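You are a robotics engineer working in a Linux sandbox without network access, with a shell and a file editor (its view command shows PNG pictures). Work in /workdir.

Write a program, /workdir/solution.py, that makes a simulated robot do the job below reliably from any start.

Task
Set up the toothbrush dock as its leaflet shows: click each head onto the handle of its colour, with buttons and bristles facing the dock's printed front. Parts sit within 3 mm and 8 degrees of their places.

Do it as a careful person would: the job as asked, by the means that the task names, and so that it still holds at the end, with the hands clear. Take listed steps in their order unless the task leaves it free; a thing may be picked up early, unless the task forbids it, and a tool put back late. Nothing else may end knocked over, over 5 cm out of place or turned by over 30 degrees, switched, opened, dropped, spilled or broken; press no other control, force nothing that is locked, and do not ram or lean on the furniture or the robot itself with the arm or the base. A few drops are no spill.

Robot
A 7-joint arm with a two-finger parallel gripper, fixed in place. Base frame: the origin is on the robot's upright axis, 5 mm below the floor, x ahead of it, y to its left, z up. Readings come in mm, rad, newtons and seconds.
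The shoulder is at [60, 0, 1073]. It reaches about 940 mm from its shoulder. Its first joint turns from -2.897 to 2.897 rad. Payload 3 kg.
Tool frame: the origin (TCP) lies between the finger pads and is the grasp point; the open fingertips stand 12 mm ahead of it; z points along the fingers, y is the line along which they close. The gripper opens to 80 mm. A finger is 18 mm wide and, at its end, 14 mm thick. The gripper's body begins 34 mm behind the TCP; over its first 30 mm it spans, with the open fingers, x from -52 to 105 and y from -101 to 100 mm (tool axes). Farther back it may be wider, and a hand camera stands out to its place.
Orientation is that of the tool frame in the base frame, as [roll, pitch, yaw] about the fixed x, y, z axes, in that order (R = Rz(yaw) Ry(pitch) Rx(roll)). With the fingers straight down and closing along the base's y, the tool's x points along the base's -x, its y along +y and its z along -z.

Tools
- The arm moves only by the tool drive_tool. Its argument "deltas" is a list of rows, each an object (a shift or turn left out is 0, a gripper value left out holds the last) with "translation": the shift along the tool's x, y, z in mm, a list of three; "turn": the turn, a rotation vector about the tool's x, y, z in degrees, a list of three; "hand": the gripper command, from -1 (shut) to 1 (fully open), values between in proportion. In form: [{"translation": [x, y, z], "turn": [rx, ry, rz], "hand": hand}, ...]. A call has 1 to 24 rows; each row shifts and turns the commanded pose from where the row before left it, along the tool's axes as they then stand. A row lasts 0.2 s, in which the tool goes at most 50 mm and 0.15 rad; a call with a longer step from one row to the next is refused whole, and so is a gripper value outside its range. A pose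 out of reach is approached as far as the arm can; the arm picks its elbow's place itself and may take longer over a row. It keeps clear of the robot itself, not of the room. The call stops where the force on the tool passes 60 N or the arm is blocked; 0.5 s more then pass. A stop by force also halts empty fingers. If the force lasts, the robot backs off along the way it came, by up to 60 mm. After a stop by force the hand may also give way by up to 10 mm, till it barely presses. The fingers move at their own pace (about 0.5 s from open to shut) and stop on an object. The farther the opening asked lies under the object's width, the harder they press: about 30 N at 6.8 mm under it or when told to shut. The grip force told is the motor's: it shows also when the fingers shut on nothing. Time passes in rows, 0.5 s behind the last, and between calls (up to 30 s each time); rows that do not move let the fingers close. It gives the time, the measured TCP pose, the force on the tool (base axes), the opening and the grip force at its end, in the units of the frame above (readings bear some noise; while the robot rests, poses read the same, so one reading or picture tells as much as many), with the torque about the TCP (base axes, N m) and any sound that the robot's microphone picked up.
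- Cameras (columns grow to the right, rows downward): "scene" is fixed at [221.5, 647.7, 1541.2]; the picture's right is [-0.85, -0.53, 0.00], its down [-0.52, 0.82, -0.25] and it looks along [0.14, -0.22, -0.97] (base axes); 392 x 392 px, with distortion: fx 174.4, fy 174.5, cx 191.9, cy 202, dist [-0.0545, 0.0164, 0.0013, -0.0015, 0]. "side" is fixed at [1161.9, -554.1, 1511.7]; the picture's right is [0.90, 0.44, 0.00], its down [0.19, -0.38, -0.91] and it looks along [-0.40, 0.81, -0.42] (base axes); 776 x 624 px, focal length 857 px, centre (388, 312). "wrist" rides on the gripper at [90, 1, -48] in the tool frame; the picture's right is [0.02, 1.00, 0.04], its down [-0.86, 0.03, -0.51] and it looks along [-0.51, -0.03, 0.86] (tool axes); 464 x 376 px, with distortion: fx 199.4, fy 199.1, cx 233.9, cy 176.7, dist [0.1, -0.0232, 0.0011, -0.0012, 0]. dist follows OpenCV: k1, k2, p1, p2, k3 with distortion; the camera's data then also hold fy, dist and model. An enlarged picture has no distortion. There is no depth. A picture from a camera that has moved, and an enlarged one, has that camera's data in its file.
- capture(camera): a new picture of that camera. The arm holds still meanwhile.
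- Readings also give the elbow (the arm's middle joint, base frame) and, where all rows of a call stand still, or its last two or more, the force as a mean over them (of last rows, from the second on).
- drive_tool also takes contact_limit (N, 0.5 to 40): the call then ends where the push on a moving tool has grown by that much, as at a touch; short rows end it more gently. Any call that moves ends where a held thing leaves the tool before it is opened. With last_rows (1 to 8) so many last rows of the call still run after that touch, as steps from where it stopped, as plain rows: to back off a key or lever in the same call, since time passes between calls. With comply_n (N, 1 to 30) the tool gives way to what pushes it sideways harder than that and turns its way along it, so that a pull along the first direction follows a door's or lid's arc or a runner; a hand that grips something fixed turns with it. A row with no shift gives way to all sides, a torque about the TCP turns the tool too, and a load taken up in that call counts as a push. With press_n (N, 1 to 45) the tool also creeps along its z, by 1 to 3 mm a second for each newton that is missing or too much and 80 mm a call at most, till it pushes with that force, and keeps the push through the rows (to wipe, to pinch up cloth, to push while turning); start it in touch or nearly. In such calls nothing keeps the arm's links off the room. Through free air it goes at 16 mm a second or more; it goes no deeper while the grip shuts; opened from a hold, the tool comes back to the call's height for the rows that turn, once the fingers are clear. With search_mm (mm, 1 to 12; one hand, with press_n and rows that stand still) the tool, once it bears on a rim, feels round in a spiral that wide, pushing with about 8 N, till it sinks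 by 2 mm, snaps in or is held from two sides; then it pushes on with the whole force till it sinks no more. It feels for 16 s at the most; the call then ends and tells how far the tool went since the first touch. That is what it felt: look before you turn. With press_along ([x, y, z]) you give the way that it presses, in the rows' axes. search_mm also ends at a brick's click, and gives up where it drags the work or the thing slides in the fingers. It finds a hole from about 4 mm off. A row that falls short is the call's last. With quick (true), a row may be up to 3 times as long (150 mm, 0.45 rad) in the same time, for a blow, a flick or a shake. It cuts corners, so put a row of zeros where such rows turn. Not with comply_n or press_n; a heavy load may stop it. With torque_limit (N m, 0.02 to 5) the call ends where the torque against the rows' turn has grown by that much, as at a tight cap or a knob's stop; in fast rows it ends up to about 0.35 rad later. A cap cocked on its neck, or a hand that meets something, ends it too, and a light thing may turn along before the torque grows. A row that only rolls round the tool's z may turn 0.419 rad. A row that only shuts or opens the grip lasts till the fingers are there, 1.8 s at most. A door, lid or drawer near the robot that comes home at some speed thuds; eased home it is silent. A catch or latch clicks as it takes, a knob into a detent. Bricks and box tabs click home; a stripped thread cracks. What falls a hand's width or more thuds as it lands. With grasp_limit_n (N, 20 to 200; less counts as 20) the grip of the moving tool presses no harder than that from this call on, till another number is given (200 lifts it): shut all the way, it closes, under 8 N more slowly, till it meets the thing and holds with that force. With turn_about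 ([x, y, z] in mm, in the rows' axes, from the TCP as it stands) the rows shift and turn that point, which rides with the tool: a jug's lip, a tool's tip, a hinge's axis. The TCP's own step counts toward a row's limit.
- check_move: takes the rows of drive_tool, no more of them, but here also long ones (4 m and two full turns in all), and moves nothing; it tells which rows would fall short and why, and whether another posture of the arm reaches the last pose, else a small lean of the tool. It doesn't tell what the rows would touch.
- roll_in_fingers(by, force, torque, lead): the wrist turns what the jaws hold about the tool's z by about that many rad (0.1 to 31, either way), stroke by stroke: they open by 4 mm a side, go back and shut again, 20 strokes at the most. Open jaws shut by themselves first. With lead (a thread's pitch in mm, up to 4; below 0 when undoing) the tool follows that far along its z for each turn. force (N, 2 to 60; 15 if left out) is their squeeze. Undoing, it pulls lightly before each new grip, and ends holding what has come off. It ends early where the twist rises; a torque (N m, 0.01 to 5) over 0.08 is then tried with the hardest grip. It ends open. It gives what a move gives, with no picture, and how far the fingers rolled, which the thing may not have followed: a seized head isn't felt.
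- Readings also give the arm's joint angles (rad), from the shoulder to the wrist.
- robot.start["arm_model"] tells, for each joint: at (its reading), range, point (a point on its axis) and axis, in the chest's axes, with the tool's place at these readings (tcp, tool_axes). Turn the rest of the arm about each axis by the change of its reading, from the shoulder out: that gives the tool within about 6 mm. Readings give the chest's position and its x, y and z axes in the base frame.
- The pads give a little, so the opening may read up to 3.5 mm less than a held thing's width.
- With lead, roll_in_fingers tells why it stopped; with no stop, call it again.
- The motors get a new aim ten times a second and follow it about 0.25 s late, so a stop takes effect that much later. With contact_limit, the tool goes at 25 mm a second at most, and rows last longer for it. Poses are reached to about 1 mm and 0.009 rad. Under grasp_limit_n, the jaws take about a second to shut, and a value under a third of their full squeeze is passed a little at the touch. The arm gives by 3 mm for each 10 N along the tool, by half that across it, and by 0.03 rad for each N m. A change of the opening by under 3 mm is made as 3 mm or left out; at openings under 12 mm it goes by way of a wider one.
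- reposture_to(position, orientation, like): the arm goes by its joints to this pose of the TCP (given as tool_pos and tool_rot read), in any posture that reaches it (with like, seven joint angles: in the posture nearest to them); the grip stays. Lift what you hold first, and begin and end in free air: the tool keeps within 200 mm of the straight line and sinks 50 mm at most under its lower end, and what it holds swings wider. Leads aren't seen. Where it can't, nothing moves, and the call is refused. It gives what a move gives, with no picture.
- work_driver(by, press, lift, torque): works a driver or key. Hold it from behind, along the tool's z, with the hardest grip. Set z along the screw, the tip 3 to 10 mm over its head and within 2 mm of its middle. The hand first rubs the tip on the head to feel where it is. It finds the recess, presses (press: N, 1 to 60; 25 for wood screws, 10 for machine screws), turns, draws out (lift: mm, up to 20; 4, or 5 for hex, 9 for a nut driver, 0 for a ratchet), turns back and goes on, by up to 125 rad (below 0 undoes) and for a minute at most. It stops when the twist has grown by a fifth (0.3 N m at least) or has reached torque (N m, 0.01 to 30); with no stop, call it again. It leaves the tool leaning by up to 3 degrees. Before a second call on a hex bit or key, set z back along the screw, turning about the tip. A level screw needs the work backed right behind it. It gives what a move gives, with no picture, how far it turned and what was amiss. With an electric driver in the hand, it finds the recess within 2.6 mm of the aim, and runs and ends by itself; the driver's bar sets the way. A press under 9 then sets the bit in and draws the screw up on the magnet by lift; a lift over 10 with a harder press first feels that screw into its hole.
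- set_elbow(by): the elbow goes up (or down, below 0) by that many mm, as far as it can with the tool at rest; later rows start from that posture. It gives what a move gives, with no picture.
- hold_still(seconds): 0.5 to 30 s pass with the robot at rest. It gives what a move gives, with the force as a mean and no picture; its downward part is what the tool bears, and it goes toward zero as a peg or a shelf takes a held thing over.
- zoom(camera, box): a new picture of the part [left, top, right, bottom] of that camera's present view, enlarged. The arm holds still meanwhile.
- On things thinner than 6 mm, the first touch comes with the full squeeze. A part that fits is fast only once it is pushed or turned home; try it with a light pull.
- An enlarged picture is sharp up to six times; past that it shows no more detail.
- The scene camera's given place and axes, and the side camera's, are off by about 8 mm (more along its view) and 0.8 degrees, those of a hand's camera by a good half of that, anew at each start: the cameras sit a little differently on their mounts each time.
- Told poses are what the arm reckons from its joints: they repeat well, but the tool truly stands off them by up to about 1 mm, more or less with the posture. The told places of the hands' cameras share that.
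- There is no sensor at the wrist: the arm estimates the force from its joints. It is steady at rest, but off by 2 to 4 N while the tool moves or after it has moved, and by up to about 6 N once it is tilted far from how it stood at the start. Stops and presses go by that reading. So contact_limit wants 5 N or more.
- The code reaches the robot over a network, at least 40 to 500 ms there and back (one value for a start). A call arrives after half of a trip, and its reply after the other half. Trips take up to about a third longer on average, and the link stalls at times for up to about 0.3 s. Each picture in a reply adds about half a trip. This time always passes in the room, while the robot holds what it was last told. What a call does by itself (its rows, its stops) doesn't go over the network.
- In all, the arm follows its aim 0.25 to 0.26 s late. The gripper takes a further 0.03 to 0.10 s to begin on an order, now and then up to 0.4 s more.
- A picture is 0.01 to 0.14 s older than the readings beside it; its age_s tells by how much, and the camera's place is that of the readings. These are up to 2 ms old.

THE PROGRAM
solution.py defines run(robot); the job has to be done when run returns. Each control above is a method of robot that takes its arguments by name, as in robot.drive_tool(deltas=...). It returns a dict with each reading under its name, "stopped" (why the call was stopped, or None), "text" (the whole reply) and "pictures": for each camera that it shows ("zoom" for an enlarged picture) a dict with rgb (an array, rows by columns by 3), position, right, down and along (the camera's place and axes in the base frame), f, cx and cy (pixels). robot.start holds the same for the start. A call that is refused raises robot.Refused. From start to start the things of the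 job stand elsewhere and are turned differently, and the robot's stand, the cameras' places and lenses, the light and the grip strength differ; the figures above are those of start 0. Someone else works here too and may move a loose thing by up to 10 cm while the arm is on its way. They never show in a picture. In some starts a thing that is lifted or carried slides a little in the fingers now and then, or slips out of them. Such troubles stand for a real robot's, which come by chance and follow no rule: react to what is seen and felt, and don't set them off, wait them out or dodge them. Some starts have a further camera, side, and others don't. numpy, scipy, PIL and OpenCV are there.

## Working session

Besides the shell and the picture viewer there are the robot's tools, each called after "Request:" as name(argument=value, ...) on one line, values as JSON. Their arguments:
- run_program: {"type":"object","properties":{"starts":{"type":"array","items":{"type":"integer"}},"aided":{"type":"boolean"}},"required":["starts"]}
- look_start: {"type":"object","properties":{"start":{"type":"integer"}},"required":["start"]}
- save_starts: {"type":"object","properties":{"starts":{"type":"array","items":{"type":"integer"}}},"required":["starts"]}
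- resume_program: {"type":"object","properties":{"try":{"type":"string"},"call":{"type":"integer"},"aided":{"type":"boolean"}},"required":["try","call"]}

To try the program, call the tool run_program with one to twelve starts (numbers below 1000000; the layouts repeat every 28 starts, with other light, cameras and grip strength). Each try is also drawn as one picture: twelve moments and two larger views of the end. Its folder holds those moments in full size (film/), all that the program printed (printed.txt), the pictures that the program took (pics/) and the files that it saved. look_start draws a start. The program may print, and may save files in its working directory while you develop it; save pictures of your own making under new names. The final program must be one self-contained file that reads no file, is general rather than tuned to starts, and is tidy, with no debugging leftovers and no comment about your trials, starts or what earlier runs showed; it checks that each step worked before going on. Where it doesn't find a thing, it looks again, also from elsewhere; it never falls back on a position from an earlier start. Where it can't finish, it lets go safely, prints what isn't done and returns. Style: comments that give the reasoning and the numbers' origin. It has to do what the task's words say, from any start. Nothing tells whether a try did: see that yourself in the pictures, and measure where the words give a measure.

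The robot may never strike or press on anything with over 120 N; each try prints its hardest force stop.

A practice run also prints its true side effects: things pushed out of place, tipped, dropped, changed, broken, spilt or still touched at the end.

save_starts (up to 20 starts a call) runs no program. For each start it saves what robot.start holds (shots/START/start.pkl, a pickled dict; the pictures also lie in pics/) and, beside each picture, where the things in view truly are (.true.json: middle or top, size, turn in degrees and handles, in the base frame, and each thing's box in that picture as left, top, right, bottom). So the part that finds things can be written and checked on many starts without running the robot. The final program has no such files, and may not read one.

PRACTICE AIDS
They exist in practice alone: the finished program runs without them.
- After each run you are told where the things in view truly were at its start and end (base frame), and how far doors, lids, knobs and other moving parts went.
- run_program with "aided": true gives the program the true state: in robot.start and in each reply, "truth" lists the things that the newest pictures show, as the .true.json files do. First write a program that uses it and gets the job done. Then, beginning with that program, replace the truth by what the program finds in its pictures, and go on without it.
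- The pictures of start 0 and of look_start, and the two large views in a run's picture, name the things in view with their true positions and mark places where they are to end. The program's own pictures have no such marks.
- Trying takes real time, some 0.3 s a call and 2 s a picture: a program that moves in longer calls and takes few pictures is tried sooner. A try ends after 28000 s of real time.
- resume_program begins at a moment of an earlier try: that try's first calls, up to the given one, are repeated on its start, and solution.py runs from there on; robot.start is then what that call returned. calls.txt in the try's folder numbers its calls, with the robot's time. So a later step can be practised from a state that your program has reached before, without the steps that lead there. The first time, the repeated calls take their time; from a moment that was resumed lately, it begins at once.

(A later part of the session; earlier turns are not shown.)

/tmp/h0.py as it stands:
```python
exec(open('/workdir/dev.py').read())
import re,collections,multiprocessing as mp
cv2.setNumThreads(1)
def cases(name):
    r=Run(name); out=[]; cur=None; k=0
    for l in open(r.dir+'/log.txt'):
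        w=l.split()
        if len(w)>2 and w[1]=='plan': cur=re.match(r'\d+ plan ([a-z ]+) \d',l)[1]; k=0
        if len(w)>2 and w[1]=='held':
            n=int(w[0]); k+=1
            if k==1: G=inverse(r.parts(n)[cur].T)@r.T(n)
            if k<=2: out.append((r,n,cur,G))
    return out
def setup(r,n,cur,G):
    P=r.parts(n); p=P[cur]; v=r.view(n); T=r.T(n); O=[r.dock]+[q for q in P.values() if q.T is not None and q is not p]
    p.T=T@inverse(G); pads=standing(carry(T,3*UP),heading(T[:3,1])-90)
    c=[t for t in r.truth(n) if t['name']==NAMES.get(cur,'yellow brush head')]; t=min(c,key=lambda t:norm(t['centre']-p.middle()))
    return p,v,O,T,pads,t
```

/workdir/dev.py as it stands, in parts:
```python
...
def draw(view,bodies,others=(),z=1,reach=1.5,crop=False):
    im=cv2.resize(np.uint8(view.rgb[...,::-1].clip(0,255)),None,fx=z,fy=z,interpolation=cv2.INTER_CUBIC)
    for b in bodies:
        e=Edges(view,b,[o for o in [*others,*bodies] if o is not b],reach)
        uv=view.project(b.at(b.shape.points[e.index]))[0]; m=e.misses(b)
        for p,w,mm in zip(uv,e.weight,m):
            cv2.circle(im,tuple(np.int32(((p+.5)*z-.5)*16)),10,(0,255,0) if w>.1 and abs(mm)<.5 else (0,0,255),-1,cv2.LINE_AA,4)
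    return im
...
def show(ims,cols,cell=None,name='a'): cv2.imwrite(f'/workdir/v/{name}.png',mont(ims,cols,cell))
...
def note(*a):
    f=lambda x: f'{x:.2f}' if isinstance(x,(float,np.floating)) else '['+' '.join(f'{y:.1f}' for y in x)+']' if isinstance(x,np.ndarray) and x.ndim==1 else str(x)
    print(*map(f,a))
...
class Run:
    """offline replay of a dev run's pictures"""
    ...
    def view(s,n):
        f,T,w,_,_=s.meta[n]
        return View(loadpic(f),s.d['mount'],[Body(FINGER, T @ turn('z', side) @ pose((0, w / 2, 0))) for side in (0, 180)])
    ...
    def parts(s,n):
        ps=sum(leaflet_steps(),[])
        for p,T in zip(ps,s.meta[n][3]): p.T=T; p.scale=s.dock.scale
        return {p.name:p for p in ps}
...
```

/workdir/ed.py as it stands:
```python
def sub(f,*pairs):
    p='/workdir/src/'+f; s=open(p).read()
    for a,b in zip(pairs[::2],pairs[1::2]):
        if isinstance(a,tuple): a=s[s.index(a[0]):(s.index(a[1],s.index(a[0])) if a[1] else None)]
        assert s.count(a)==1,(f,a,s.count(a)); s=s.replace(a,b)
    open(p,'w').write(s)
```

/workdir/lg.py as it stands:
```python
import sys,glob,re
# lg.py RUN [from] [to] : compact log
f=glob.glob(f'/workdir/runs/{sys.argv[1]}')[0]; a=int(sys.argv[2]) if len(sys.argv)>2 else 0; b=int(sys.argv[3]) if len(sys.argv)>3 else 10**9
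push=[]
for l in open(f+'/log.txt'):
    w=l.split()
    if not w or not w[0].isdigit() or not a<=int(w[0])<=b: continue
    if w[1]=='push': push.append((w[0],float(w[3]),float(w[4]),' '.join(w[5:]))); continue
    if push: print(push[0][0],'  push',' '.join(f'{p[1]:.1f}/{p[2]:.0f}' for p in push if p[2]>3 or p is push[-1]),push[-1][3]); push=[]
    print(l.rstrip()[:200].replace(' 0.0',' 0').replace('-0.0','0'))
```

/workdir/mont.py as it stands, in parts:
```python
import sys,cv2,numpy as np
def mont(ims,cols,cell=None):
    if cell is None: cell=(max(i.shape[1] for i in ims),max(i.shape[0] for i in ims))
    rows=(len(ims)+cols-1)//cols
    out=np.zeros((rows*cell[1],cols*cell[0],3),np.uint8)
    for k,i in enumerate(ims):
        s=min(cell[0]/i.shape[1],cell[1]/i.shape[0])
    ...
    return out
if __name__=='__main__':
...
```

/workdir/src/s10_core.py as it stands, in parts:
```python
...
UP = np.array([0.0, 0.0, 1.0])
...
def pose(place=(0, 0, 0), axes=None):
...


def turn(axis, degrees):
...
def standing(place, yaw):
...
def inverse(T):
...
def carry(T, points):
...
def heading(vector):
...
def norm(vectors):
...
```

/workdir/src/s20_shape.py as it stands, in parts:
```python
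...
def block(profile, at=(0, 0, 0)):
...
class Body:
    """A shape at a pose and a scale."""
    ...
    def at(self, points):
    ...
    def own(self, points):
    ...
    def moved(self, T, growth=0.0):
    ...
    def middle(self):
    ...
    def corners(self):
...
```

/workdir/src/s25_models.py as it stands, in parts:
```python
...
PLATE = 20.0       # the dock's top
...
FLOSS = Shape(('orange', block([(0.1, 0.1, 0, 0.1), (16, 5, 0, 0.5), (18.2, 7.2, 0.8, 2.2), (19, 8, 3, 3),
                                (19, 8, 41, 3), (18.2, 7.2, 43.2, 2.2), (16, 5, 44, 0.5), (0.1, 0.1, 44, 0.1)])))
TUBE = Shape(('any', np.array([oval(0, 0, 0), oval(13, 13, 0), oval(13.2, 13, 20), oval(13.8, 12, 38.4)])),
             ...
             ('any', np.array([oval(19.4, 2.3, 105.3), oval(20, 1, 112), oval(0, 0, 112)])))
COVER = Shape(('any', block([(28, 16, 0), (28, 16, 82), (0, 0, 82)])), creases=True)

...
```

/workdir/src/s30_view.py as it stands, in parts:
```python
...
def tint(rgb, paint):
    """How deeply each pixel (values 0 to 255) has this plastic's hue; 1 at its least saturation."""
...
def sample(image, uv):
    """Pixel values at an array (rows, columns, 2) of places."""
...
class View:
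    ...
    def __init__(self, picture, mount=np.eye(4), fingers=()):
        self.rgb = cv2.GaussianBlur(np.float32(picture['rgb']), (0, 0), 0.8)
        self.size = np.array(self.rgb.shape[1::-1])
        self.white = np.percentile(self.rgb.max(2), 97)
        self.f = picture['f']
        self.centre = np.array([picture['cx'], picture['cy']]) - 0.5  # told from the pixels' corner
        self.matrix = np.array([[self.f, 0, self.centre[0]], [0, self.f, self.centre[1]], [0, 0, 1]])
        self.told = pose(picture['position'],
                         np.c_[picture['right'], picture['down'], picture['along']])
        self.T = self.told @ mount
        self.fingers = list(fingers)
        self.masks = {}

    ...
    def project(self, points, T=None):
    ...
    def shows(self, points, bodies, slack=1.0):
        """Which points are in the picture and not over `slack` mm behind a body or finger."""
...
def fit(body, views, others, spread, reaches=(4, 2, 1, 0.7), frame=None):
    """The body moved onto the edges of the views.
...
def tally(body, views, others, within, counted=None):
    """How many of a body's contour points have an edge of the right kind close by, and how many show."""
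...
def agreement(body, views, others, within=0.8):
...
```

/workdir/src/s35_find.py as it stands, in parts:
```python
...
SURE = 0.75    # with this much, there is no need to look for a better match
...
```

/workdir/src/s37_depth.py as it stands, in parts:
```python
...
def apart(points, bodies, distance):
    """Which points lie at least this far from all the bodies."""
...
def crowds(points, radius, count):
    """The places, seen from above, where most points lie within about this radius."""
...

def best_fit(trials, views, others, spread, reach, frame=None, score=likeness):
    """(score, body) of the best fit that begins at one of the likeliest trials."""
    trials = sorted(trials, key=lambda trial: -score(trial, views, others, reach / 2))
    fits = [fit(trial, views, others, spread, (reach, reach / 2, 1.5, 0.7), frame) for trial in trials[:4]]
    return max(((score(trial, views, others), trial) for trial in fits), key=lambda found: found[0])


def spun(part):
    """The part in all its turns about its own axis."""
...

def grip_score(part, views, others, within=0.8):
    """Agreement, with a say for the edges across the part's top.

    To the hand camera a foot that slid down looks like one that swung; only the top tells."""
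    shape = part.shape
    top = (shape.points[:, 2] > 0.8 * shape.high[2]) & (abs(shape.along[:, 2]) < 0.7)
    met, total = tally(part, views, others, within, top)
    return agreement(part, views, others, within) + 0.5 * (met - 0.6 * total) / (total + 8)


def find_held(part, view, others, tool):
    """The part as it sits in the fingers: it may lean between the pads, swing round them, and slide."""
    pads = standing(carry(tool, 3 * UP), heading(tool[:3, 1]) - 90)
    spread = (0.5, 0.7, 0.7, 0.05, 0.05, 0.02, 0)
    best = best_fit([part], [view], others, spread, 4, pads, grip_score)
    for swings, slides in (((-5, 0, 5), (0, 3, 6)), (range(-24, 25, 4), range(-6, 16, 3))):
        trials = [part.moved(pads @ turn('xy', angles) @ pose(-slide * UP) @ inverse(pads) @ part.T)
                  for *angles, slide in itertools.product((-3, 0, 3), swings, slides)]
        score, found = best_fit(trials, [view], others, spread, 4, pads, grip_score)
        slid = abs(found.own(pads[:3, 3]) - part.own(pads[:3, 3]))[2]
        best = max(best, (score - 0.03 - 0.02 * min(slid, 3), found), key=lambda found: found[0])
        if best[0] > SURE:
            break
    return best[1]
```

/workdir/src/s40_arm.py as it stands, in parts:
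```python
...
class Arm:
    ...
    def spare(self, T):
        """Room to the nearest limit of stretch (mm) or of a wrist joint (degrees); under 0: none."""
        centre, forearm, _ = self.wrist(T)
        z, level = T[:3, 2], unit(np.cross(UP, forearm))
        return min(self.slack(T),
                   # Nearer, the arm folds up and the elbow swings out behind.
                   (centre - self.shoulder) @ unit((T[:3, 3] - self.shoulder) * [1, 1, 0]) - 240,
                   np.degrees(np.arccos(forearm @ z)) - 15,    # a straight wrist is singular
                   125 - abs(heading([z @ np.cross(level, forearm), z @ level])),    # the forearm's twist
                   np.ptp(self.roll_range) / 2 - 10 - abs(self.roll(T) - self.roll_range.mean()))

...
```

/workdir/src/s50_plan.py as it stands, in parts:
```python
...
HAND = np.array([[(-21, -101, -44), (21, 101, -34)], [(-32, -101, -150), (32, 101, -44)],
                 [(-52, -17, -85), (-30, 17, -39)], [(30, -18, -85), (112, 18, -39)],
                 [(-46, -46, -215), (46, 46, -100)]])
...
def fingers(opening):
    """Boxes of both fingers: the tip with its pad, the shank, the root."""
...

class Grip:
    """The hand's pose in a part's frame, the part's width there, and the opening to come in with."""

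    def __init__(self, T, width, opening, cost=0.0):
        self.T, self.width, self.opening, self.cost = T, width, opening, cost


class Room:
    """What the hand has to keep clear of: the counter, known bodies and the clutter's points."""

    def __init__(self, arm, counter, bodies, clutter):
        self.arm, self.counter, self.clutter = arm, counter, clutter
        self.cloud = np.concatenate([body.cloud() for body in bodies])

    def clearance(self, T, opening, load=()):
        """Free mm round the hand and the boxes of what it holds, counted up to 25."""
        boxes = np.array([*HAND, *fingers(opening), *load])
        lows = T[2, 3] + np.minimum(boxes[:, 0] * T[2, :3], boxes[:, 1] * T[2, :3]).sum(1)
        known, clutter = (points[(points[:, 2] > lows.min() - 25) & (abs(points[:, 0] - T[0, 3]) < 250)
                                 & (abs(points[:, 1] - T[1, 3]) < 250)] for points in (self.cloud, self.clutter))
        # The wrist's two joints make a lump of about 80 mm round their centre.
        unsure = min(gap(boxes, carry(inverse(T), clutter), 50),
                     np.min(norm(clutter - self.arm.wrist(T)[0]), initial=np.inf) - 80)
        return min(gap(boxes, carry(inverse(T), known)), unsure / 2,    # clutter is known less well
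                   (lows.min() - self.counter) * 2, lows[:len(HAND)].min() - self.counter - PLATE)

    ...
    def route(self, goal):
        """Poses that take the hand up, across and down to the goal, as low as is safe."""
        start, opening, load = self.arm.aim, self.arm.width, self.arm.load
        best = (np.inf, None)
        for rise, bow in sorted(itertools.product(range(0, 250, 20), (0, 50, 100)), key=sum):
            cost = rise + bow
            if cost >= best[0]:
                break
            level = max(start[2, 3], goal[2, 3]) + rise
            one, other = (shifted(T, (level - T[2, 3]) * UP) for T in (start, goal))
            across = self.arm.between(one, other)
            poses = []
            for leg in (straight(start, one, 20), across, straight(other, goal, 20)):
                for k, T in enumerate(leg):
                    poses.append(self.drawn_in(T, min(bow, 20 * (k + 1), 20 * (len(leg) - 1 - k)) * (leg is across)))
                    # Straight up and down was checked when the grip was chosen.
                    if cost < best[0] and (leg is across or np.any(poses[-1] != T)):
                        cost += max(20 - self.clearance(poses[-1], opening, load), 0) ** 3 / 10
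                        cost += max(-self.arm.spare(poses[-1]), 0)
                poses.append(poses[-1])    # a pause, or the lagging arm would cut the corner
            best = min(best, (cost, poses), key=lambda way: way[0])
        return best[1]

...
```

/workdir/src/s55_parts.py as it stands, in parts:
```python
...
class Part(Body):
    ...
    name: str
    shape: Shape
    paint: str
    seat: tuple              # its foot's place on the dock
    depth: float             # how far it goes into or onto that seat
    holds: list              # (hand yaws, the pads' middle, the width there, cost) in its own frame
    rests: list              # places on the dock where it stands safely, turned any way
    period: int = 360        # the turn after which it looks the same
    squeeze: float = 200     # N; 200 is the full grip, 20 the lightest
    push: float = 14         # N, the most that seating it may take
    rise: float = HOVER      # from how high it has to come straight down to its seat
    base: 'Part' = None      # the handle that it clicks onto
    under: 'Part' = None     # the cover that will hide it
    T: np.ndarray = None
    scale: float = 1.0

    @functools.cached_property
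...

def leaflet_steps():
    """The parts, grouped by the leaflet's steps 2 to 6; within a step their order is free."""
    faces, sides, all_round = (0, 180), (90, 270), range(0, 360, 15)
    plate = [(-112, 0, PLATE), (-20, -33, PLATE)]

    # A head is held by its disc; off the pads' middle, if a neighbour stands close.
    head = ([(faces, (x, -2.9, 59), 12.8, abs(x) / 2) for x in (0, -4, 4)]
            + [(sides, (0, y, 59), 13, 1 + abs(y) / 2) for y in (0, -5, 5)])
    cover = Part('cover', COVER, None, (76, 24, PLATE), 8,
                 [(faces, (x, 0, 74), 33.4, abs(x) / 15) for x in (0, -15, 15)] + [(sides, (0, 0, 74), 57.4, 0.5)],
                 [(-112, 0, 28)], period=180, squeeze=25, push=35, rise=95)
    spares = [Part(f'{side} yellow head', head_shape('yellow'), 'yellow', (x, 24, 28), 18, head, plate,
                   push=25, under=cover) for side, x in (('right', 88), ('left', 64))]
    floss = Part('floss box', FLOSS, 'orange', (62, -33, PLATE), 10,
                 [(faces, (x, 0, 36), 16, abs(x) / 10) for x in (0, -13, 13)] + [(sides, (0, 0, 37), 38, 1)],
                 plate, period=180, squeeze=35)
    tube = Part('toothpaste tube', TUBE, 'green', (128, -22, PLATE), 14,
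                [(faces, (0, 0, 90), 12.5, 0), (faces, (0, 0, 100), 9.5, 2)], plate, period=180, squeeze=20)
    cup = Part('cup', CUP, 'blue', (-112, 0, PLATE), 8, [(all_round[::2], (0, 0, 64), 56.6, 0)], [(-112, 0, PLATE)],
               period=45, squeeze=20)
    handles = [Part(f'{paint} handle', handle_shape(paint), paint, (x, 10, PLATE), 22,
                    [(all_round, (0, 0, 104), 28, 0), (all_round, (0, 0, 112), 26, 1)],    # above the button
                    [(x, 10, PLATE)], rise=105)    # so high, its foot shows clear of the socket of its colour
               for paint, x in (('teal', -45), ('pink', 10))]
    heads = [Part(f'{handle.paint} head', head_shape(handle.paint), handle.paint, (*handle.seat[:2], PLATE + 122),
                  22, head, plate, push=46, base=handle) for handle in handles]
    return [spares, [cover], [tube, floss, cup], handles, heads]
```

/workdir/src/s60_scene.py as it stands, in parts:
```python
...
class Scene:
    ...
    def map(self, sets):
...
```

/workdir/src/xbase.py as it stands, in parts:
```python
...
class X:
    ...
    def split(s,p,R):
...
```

View /workdir/v/a.png

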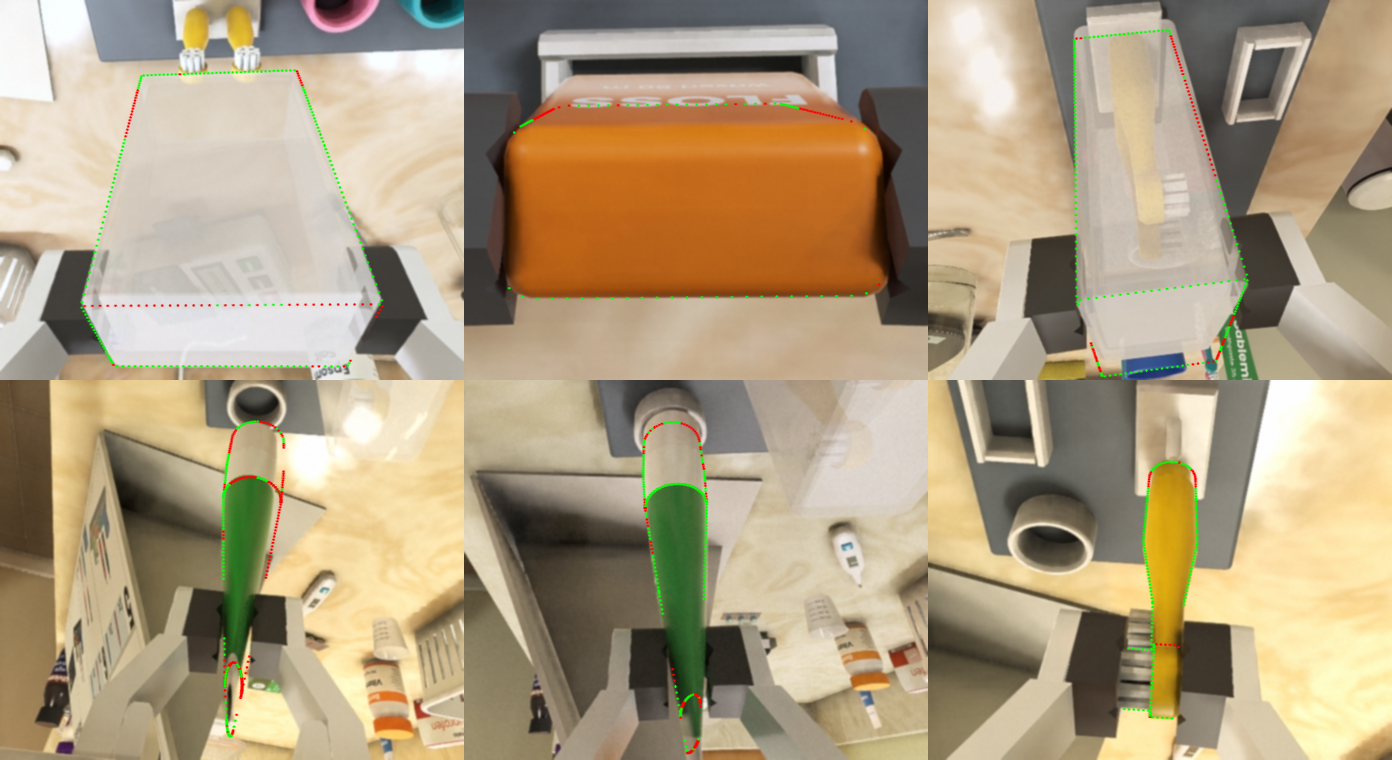

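```bash
cd /workdir && python3 lg.py 012_start1 228 260 | cut -c1-120;  python3 lg.py 012_start1 318 | grep -v ' see ' | cut -c1-130; python3 lg.py 012_start6 290 | grep  'push\|inspect\|plan' | cut -c1-130
```

```text
229 inspect cover 2 0.79 1.25 0.60 err 0.1 0.3 -0.4 yaw -0 tilt 1/0
229 plan toothpaste tube 45 2.88 [-180.0 10.0 0 0 89.6] [128.0 -22.0 20.0]
233  see [0.1 0.3 0 0 0 0] 0.69 err -0.4 0.3 1.0 yaw 0 tilt 0/0
236  see [0.0 -0.1 0.1 0 0 0.2] 0.73 err -0.3 0.2 1.0 yaw 1 tilt 0/0
239  shut 10.10 12.45 20.60
243  held [-12.6 0.7 -8.0 0.3 7.5 -0.1] 0.61 err 4.7 -1.5 -5.6 yaw 1 tilt 8/1 9.60 18.20
244  base [-0.1 -0.1 0 0 0 0] 0.85
246  held [11.7 -1.8 8.5 -0.9 -7.4 0.2] 0.64 err -0.9 1.3 1.7 yaw 0 tilt 7/9 9.60 18.10
247  base [0.2 0.1 0 0 0 0] 0.88
252   push 2.3/6 2.3/11 2.2/17 [0.2 1.0]
260  held [-14.2 2.5 -7.2 1.5 8.3 0] 0.61 err 4.6 -1.7 -6.1 yaw 1 tilt 9/1 9.60 18.60
318   push 0.3/4 0.2/10 [0.4 0.2]
321  held [-0.6 1.7 0.6 1.6 0.3 0] 0.75 err -0.4 0.4 0.1 yaw 3 tilt 2/1 54.50 20.30
327 inspect toothpaste tube 2 0.85 0.64 09 err -0.3 -0.5 0.5 yaw 1 tilt 0/0
327 inspect floss box 2 0.88 0.38 0.18 err 0 -0.6 -0.4 yaw -0 tilt 0/0
327 inspect cup 2 0.78 0.59 0.70 err 1.0 -0.7 -0.8 yaw 3 tilt 1/0
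327 plan teal handle 179 3.40 [60.0 0 0 0 111.6] [-45.0 10.0 20.0]
337  shut 23.50 25.90 42.10
341  held [-0.6 -0.5 -0.2 -0.3 0.5 0] 0.85 err 0.9 0.9 -0.9 yaw -3 tilt 1/0 23.50 42.00
342  base [-0.2 0.2 -0.1 0 0 0] 0.87
344  held [-0.2 -0.6 -0.2 -0.2 0.1 0.1] 0.78 err 1.3 1.0 -1.2 yaw -3 tilt 0/0 23.50 41.80
345  base [-0.3 0.1 -0.3 0 0 0] 0.84
350   push -0.5/11 [0.7 0.2]
360  held [0.5 0.3 0.1 0.2 -0.2 0.1] 0.80 err 1.3 0.8 -1.2 yaw -2 tilt 0/1 23.50 42.00
362 plan pink handle 232 3.49 [-150.0 10.0 0 0 111.6] [10.0 10.0 20.0]
372  shut 22.90 25.90 41.90
376  held [1.4 0.1 0.1 -0.2 -0.7 0.2] 0.94 err -0.5 0.6 -0.3 yaw -2 tilt 1/0 22.90 41.50
377  base [-0.2 0 0 0 0 0] 0.83
379  held [0.5 0 -0.2 0 -0.2 0] 0.84 err -0.3 0.5 -0.6 yaw -2 tilt 0/0 22.90 41.50
380  base [-0.2 0.2 -0.1 0 0 0] 0.74
385   push 0.1/8 [0.5 0.8]
395  held [0.0 0.7 0.3 0.2 -0.1 0.1] 0.90 err -0.8 0.2 0.1 yaw -2 tilt 0/0 22.90 41.90
402 inspect teal handle 2 1.23 0.58 1.63 err 0.6 0.4 0.4 yaw -1 tilt 0/0
402 inspect pink handle 2 1.25 0.39 1.68 err 0.6 0.3 0.5 yaw 0 tilt 0/0
402 plan teal head 77 2.30 [-180.0 0 0 -2.9 58.8] [-45.0 10.0 142.0]
412  shut 11.90 12.75 41.90
416  held [0.6 -2.7 0.3 -3.0 -0.7 -0.1] 0.91 err -0.6 0.2 0 yaw -1 tilt 3/4 11.90 42.30
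417  base [-0.3 -0.1 0 0 -0.3 0] 0.84
419  held [0.3 -0.1 -0.2 -0.6 -0.1 0] 0.91 err -1.2 0.6 -0.9 yaw -1 tilt 1/1 11.90 42.50
420  base [-0.3 0.1 0.1 -0.1 -0.4 0] 0.86
425   push 5.7/4 4.3/8 [0.4 0.5]
432 !! None ['heard: snap']
432   push -0.0/6 -0.7/11 -0.8/18 -0.7/25 [1.1 0.2]
437  held [0.8 0.2 0 0 -0.6 0] 0.79 err -0.2 0.9 0 yaw -1 tilt 1/1 11.90 41.20
439 plan pink head 107 2.21 [-180.0 0 0 -2.9 58.8] [10.0 10.0 142.0]
449  shut 11.90 12.75 42.10
453  held [0.6 -0.7 0 -0.9 -0.3 0] 0.90 err -0.4 0.2 -0.1 yaw -2 tilt 1/1 11.90 42.40
454  base [-0.3 0.2 0.1 -0.2 -0.1 0] 0.84
456  held [-0.2 -0.1 0.1 -0.1 0.2 0] 0.91 err 0.1 -0.2 0.1 yaw -2 tilt 0/0 11.90 41.80
457  base [-0.1 0 0 -0.1 -0.3 0] 0.84
462   push 14.2/3 13.0/6 8.8/4 6.6/7 5.6/11 5.1/16 4.5/20 [1.2 0.6]
471 !! None ['heard: snap']
471   push -0.4/20 -0.2/23 [1.5 0.6]
474  held [0.7 -0.8 0.2 -1.0 -0.7 0] 0.84 err 0.4 0.3 0.7 yaw -2 tilt 1/1 11.90 42.20
481 inspect teal head 2 1.08 0.41 0.50 err 0.8 0.1 0.5 yaw -1 tilt 0/0
481 inspect pink head 2 1.00 1.11 0.78 err 0.3 0.5 0.4 yaw 1 tilt 1/1
486 inspect cover 2 0.80 1.04 0.58 err -0.4 -0.1 -0.3 yaw 0 tilt 0/0
487 !! None ["out of reach, approached as far as the arm can: row 21 (row 21: the arm would meet the robot's body; short by 5.0 mm
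489 inspect toothpaste tube 1 0.89 0.77 0.41 err 0.3 0.1 -0.2 yaw 1 tilt 0/0
489 inspect floss box 1 0.85 0.29 0.59 err 0.3 -0.3 -0.5 yaw -1 tilt 0/0
489 inspect cup 1 0.84 0.84 0.69 err 0.6 -0.7 -1.0 yaw 3 tilt 1/0
493 inspect teal handle 2 1.17 0.50 1.45 err -0.2 0 0.2 yaw -1 tilt 0/0
493 inspect pink handle 2 1.18 0.61 2.12 err 0.2 -0.1 0.3 yaw 1 tilt 0/0
493 end 795.35 71.14 130
294 inspect toothpaste tube 2 0.90 0.43 1.88 err -0.6 0.1 0 yaw 0 tilt 0/0
294 inspect floss box 2 0.85 0.31 0.32 err -0.2 -0.4 0.2 yaw 0 tilt 0/0
294 inspect cup 2 0.81 0.77 0.71 err 0.6 0.1 -0.6 yaw -8 tilt 1/0
294 plan teal handle 206 3.70 [90.0 10.0 0 0 107.3] [-45.0 10.0 20.0]
317   push 0.1/6 -0.1/12 [0.4 1.0]
329 plan pink handle 244 4.12 [135.0 10.0 0 0 107.3] [10.0 10.0 20.0]
352   push 0.3/7 [0.1 -0.1]
368 inspect teal handle 2 1.22 0.50 1.03 err 0.4 0.1 0.3 yaw -1 tilt 0/0
368 inspect pink handle 2 1.22 0.68 1.71 err 0 0.6 0.5 yaw 2 tilt 0/0
368 plan teal head 84 4.69 [-90.0 -10.0 0 0 56.5] [-45.0 10.0 142.0]
391   push 4.0/5 1.5/4 [-0.0 0.1]
398   push -0.2/8 -0.2/14 -0.1/20 -0.2/26 [0.8 0.9]
405 plan pink head 83 5.06 [90.0 0 0 0 56.5] [10.0 10.0 142.0]
428   push 1.6/1 [-0.0 0.2]
435   push -0.2/4 -0.2/10 -0.3/16 -0.3/22 -0.5/28 [1.5 -0.5]
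447 inspect teal head 2 1.04 0.53 0.51 err -0.3 0.6 -0.2 yaw 1 tilt 0/0
447 inspect pink head 2 1.10 0.51 0.38 err -0.5 0.7 0 yaw 0 tilt 0/0
453 inspect cover 2 0.86 1.03 0.26 err 0 0.6 -0.6 yaw 2 tilt 0/0
456 inspect toothpaste tube 1 0.93 1.22 2.21 err 0.2 0.7 -0.7 yaw 1 tilt 1/0
456 inspect floss box 1 0.86 0.16 0.51 err 0 -0.1 0.1 yaw 0 tilt 1/0
456 inspect cup 1 0.78 1.23 0.63 err 0.1 0.7 -0.9 yaw -8 tilt 1/0
460 inspect teal handle 2 1.21 0.52 1.11 err -0.4 0.4 0.2 yaw -0 tilt 0/0
460 inspect pink handle 2 1.20 0.61 2.45 err 0.1 0.3 0.2 yaw 1 tilt 0/0
```

```bash
cd /workdir && python3 - <<'E'
from ed import sub
sub('s37_depth.py',('def grip_score(',None),'''def grip_score(part, views, others, within=0.8):
    """Agreement, with a say for the few edges across either end: only they tell slide and swing."""
    shape, score = part.shape, agreement(part, views, others, within)
    top = shape.points[:, 2] > 0.7 * shape.high[2]
    for end in (top, ~top):
        met, total = tally(part, views, others, within, end & (abs(shape.along[:, 2]) < 0.7))
        score += 0.5 * (met - 0.6 * total) / (total + 8)    # an end that is hidden says nothing
    return score


def find_held(part, view, others, tool):
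    """The part as it sits in the fingers: it may lean between the pads, swing round them, and slide."""
    pads = standing(carry(tool, 3 * UP), heading(tool[:3, 1]) - 90)
    spread = (0.7, 0.7, 0.4 if part.taper else 1.2, 0.05, 0.08, 0.02, 0)
    best = (-1.0, part)
    # The farther the search goes, the likelier a chance match, so the more it has to gain.
    for swings, slides, gain, enough in (([0], [0], 0, 0.95), ((-5, 0, 5), (0, 2.5, 5), 0.1, 0.8),
                                         (range(-24, 25, 4), range(-3, 13, 3), 0.15, 0)):
        trials = [part.moved(pads @ turn('xy', angles) @ pose(-slide * UP) @ inverse(pads) @ part.T)
                  for *angles, slide in itertools.product((-2.5, 0, 2.5), swings, [0] if part.taper else slides)]
        score, found = best_fit(trials, [view], others, spread, 3, pads, grip_score)
        best = max(best, (score - gain, found), key=lambda found: found[0])
        if best[0] > enough:
            break
    return best[1]


''')
sub('s55_parts.py',"    squeeze: float = 200 ","    taper: float = 0         # by how much the fingers close for each mm that it slides down\n    squeeze: float = 200 ",
"plate, period=180, squeeze=20)","plate,\n                period=180, taper=0.3, squeeze=20)","[(x, 10, PLATE)], rise=105)","[(x, 10, PLATE)], taper=0.23,\n                    rise=105)")
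E
cat > /tmp/h.py <<'E'
exec(open('/tmp/h0.py').read())
def one(name):
    res=[]
    for c in cases(name):
        p,v,O,T,pads,t=setup(*c); row=[]
        if name=='011_start0' and 'handle' in p.name: p.T=p.T@pose(-3.9*UP)
        if name=='012_start1' and 'tube' in p.name: p.T=p.T@pose(-1.7*UP)
        for sl,sw in ((0,0),(3,2),(7,-3),(0,10)):
            f=find_held(p.moved(pads@turn('y',sw)@pose(sl*UP*(not p.taper))@inverse(pads)@p.T),v,O,T); row.append(norm(f.middle()-t['centre']))
        res.append((p.name.split()[-1],name,c[1],np.array(row)))
    return res
with mp.Pool(2) as pool: R=sum(pool.map(one,['011_start0','011_start1','012_start1','012_start2','012_start3','012_start6'],1),[])
for k in sorted({r[0] for r in R}):
    E=np.array([r[3] for r in R if r[0]==k]); note(k,len(E),'median',np.median(E,0),'bad',(E>2).sum(0),[(*r[1:3],round(r[3][0],1)) for r in R if r[0]==k and r[3][0]>2])
E
time OMP_NUM_THREADS=1 python3 /tmp/h.py
```

```text
box 16 median [0.9 0.9 1.4 1.2] bad [1.0 3.0 3.0 4.0] [('012_start2', 242, np.float64(2.4))]
cover 12 median [0.9 1.5 1.7 2.7] bad [1.0 4.0 5.0 9.0] [('012_start2', 173, np.float64(2.0))]
cup 10 median [0.9 1.5 1.5 0.9] bad [0.0 2.0 3.0 1.0] []
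handle 10 median [1.2 1.2 1.2 1.4] bad [0.0 0.0 0.0 2.0] []
head 40 median [0.8 1.3 1.6 0.8] bad [1.0 15.0 15.0 6.0] [('011_start1', 130, np.float64(2.2))]
tube 12 median [1.1 1.1 1.0 1.0] bad [0.0 0.0 0.0 0.0] []
real	3m15.358s
user	5m37.229s
sys	0m0.177s
```

```bash
cd /workdir && python3 - <<'E'
exec(open('/tmp/h0.py').read())
ims=[]
for name in ('012_start1','012_start6'):
  for c in cases(name):
    if 'head' in c[2] and len(ims)<6:
        p,v,O,T,pads,t=setup(*c); g=find_held(p,v,O,T); f=find_held(p.moved(pads@turn('y',2)@pose(3*UP)@inverse(pads)@p.T),v,O,T)
        if norm(f.middle()-t['centre'])>2:
            note(name,c[1],pads[:3,:3].T@(f.middle()-t['centre']),pads[:3,:3].T@(f.T-g.T)[:3,3],grip_score(f,[v],O),grip_score(g,[v],O)); ims+=[draw(v,[f],O)[:,110:354],draw(v,[g],O)[:,110:354]]
show(ims,6)
E
```

```text
012_start1 75 [-0.3 0.4 2.4] [-2.5 0.1 3.2] 1.00 1.25
012_start1 78 [-0.1 0.0 2.5] [-2.7 0.2 3.3] 1.01 1.27
012_start1 456 [-0.8 0.2 2.3] [-1.9 0.2 2.3] 1.04 1.16
```

View /workdir/v/a.png

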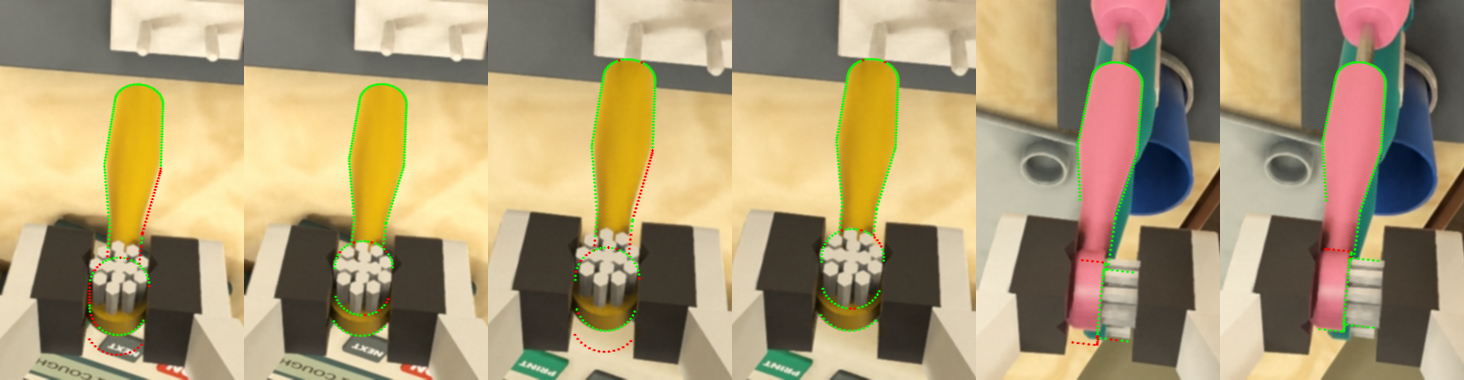

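```bash
cd /workdir && python3 - <<'E'
from ed import sub
sub('s37_depth.py','(([0], [0], 0, 0.95), ((-5, 0, 5), (0, 2.5, 5), 0.1, 0.8),','(([0], [0], 0, 1.2), ((-5, 0, 5), (0, 2.5, 5), 0.08, 0.95),')
exec(open('dev.py').read())
ims=[]
def rect(v,p,side,hx,hy,H,res):
    X,Z=np.meshgrid(np.arange(-hx-3,hx+3,res)*-side,np.arange(H+3,-3,-res)); P=np.stack([X,np.full_like(X,side*hy),Z],-1)
    return np.uint8(sample(v.rgb,v.project(p.at(P))[0])[...,::-1].clip(0,255))
for name in ('012_start1','012_start6','012_start2'):
    r=Run(name)
    for side in (-1,1):
        best=(0,None)
        for n in r.ns[20:]:
            P=r.parts(n) if 0 else None
            T=r.meta[n][3][4]
            if T is None or r.meta[n][2]<17: continue
            p=Body(FLOSS,T,r.dock.scale); pic=json.load(open(r.meta[n][0][:-4]+'.json')); e=p.own(pic['position'])-[0,0,22]
            q=side*e[1]/norm(e)*pic['f']/norm(e)
            if q>best[0]:
                v=r.view(n)
                if v.shows(p.corners(),[]).all(): best=(q,v,p)
        if best[1]: ims.append(rect(best[1],best[2],side,19,8,44,.2))
show(ims,6); a=cv2.imread('v/a.png')
ims=[]
for name in ('012_start1','012_start6'):
    r=Run(name); n0=[n for n in r.ns if r.meta[n][3][2] is not None][:4]
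    for n in n0[:3]:
        v=r.view(n); p=r.parts(n)['cover']; u=v.project(p.middle())[0]; ims.append(cv2.resize(cv2.getRectSubPix(draw(v,[]),(110,125),tuple(map(float,u))),None,fx=2,fy=2,interpolation=cv2.INTER_CUBIC))
show(ims,6); b=cv2.imread('v/a.png'); cv2.imwrite('v/a.png',np.r_[cv2.resize(a,(b.shape[1],a.shape[0])),b])
E
```

```text
(no output)
```

View /workdir/v/a.png

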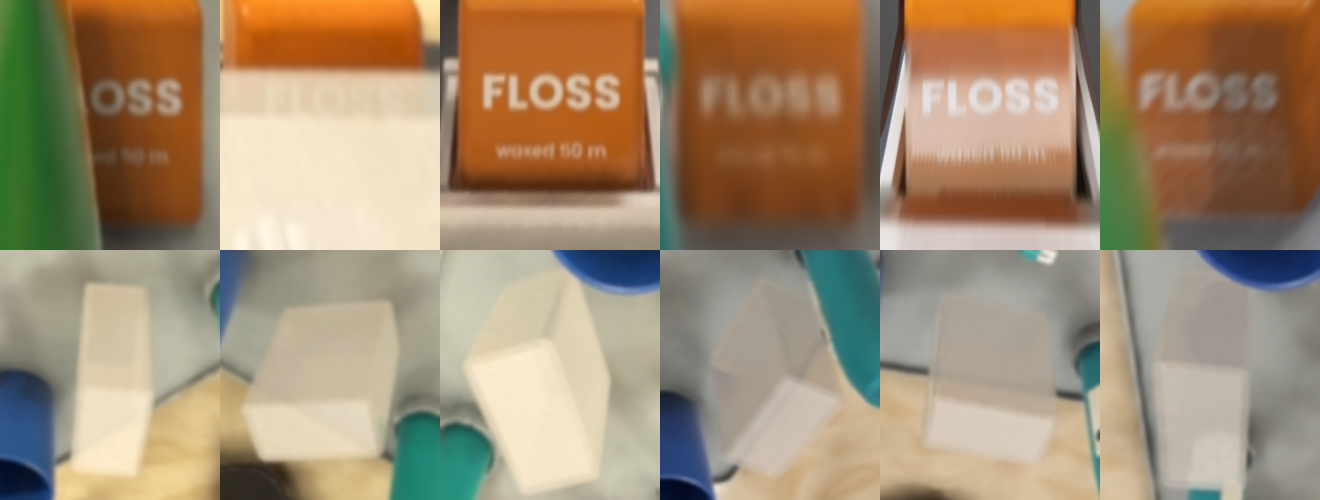

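```bash
cd /workdir && python3 - <<'E'
from ed import sub
sub('s25_models.py',"(16, 5, 44, 0.5), (0.1, 0.1, 44, 0.1)])))","(16, 5, 44, 0.5), (0.1, 0.1, 44, 0.1)])),\n              front=list(itertools.product(range(-13, 14, 2), (-8, 8), (26, 30.5))))",
"block([(28, 16, 0), (28, 16, 82), (0, 0, 82)])","block([(26.5, 14.5, 80), (26.5, 14.5, 0), (28, 16, 0), (28, 16, 82), (0, 0, 82)])")
sub('s37_depth.py',
"def best_fit(trials, views, others, spread, reach, frame=None, score=likeness):","def best_fit(trials, views, others, spread, reach, frame=None, score=likeness, count=4):",
"(reach, reach / 2, 1.5, 0.7), frame) for trial in trials[:4]]","reaches, frame) for trial in trials[:count]]",
"    fits = [fit(trial, views, others, spread, reaches","    reaches = np.geomspace(reach, 0.7, 3 + int(reach / 3))\n    fits = [fit(trial, views, others, spread, reaches",
'def grip_score(','''def find_fallen(part, cloud, views, others, dock):
    """(likeness, part) for the pose, lying or leaning, that suits the part best."""
    points, colours = cloud
    rise = points[:, 2] - dock.T[2, 3]
    if part.paint:
        points = points[(tint(colours[None], part.paint)[0] > 1) & (rise > -8) & (rise < 130)]
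    else:
        points = points[(rise > 24) & (rise < 100)]
    heights = part.shape.points[part.shape.paint == (part.paint or 'any'), 2] * part.scale
    centre = pose(UP * (heights.min() + heights.max()) / 2)
    points, loose = points[apart(points, others, 4)], (6, 6, 6, 0.2, 0.2, 0.2, 0)
    best = (0.0, None)
    for place in crowds(points, np.ptp(heights) / 2, 3 if part.paint else 6):
        crowd = points[norm(points[:, :2] - place) < 0.65 * np.ptp(heights)]
        middle = np.percentile(crowd, (5, 95), axis=0).mean(0)
        trials = [part.moved(pose(middle) @ turn('zyz', angles) @ inverse(centre)) for angles in
                  itertools.product((0, 90) if part.period == 180 else [0], (15, 40, 65, 90, 110), range(0, 360, 15))]
        found = best_fit(trials, views, others, loose, 10, pose(middle), agreement, 8)[1]
        # The outline says little about its roll, and about which end of a box is the top.
        trials = [trial for flip in range(0, 360, 90) for trial in
                  spun(found.moved(found.T @ centre @ turn('y', flip) @ inverse(centre)))]
        best = max(best, best_fit(trials, views, others, loose, 5, pose(middle), count=6), key=lambda found: found[0])
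        if best[0] > SURE + 0.1:
            break
    return best


def grip_score(''')
sub('s50_plan.py',('class Grip:','class Room'),'''def lowest(boxes, T):
    """The height of each box's lowest corner."""
    return T[2, 3] + np.minimum(boxes[:, 0] * T[2, :3], boxes[:, 1] * T[2, :3]).sum(1)


@dataclasses.dataclass(eq=False)
class Grip:
    T: np.ndarray         # the hand's pose in the part's frame
    width: float          # of the part, between the pads
    opening: float        # to come in with
    cost: float = 0.0
    roll: float = 0.0     # degrees by which the closing pads will roll the part square


''',
"    def clearance(self, T, opening, load=()):\n","    def clearance(self, T, opening, load=(), rough=0):\n",
'''counted up to 25."""
        boxes = np.array([*HAND, *fingers(opening), *load])
        lows = T[2, 3] + np.minimum(boxes[:, 0] * T[2, :3], boxes[:, 1] * T[2, :3]).sum(1)
''','''counted up to 25.

        rough: the height allowed for flat things on the counter, which are not mapped."""
        boxes = np.array([*HAND, *fingers(opening), *load])
        lows = lowest(boxes, T)
''',
"(lows.min() - self.counter) * 2, lows[:len(HAND)].min() - self.counter - PLATE)","(lows.min() - self.counter - rough) * 2, (lows[:len(HAND)].min() - self.counter - 8) / 2)",
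"self.clearance(poses[-1], opening, load), 0)","self.clearance(poses[-1], opening, load, 25), 0)")
sub('s40_arm.py','125 - abs(heading','140 - abs(heading')
s=open('src/s55_parts.py').read(); print(s[s.index('def leaflet'):])
E
```

```text
def leaflet_steps():
    """The parts, grouped by the leaflet's steps 2 to 6; within a step their order is free."""
    faces, sides, all_round = (0, 180), (90, 270), range(0, 360, 15)
    plate = [(-112, 0, PLATE), (-20, -33, PLATE)]

    # A head is held by its disc; off the pads' middle, if a neighbour stands close.
    head = ([(faces, (x, -2.9, 59), 12.8, abs(x) / 2) for x in (0, -4, 4)]
            + [(sides, (0, y, 59), 13, 1 + abs(y) / 2) for y in (0, -5, 5)])
    cover = Part('cover', COVER, None, (76, 24, PLATE), 8,
                 [(faces, (x, 0, 74), 33.4, abs(x) / 15) for x in (0, -15, 15)] + [(sides, (0, 0, 74), 57.4, 0.5)],
                 [(-112, 0, 28)], period=180, squeeze=25, push=35, rise=95)
    spares = [Part(f'{side} yellow head', head_shape('yellow'), 'yellow', (x, 24, 28), 18, head, plate,
                   push=25, under=cover) for side, x in (('right', 88), ('left', 64))]
    floss = Part('floss box', FLOSS, 'orange', (62, -33, PLATE), 10,
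                 [(faces, (x, 0, 36), 16, abs(x) / 10) for x in (0, -13, 13)] + [(sides, (0, 0, 37), 38, 1)],
                 plate, period=180, squeeze=35)
    tube = Part('toothpaste tube', TUBE, 'green', (128, -22, PLATE), 14,
                [(faces, (0, 0, 90), 12.5, 0), (faces, (0, 0, 100), 9.5, 2)], plate,
                period=180, taper=0.3, squeeze=20)
    cup = Part('cup', CUP, 'blue', (-112, 0, PLATE), 8, [(all_round[::2], (0, 0, 64), 56.6, 0)], [(-112, 0, PLATE)],
               period=45, squeeze=20)
    handles = [Part(f'{paint} handle', handle_shape(paint), paint, (x, 10, PLATE), 22,
                    [(all_round, (0, 0, 104), 28, 0), (all_round, (0, 0, 112), 26, 1)],    # above the button
                    [(x, 10, PLATE)], taper=0.23,
                    rise=105)    # so high, its foot shows clear of the socket of its colour
               for paint, x in (('teal', -45), ('pink', 10))]
    heads = [Part(f'{handle.paint} head', head_shape(handle.paint), handle.paint, (*handle.seat[:2], PLATE + 122),
                  22, head, plate, push=46, base=handle) for handle in handles]
    return [spares, [cover], [tube, floss, cup], handles, heads]
```

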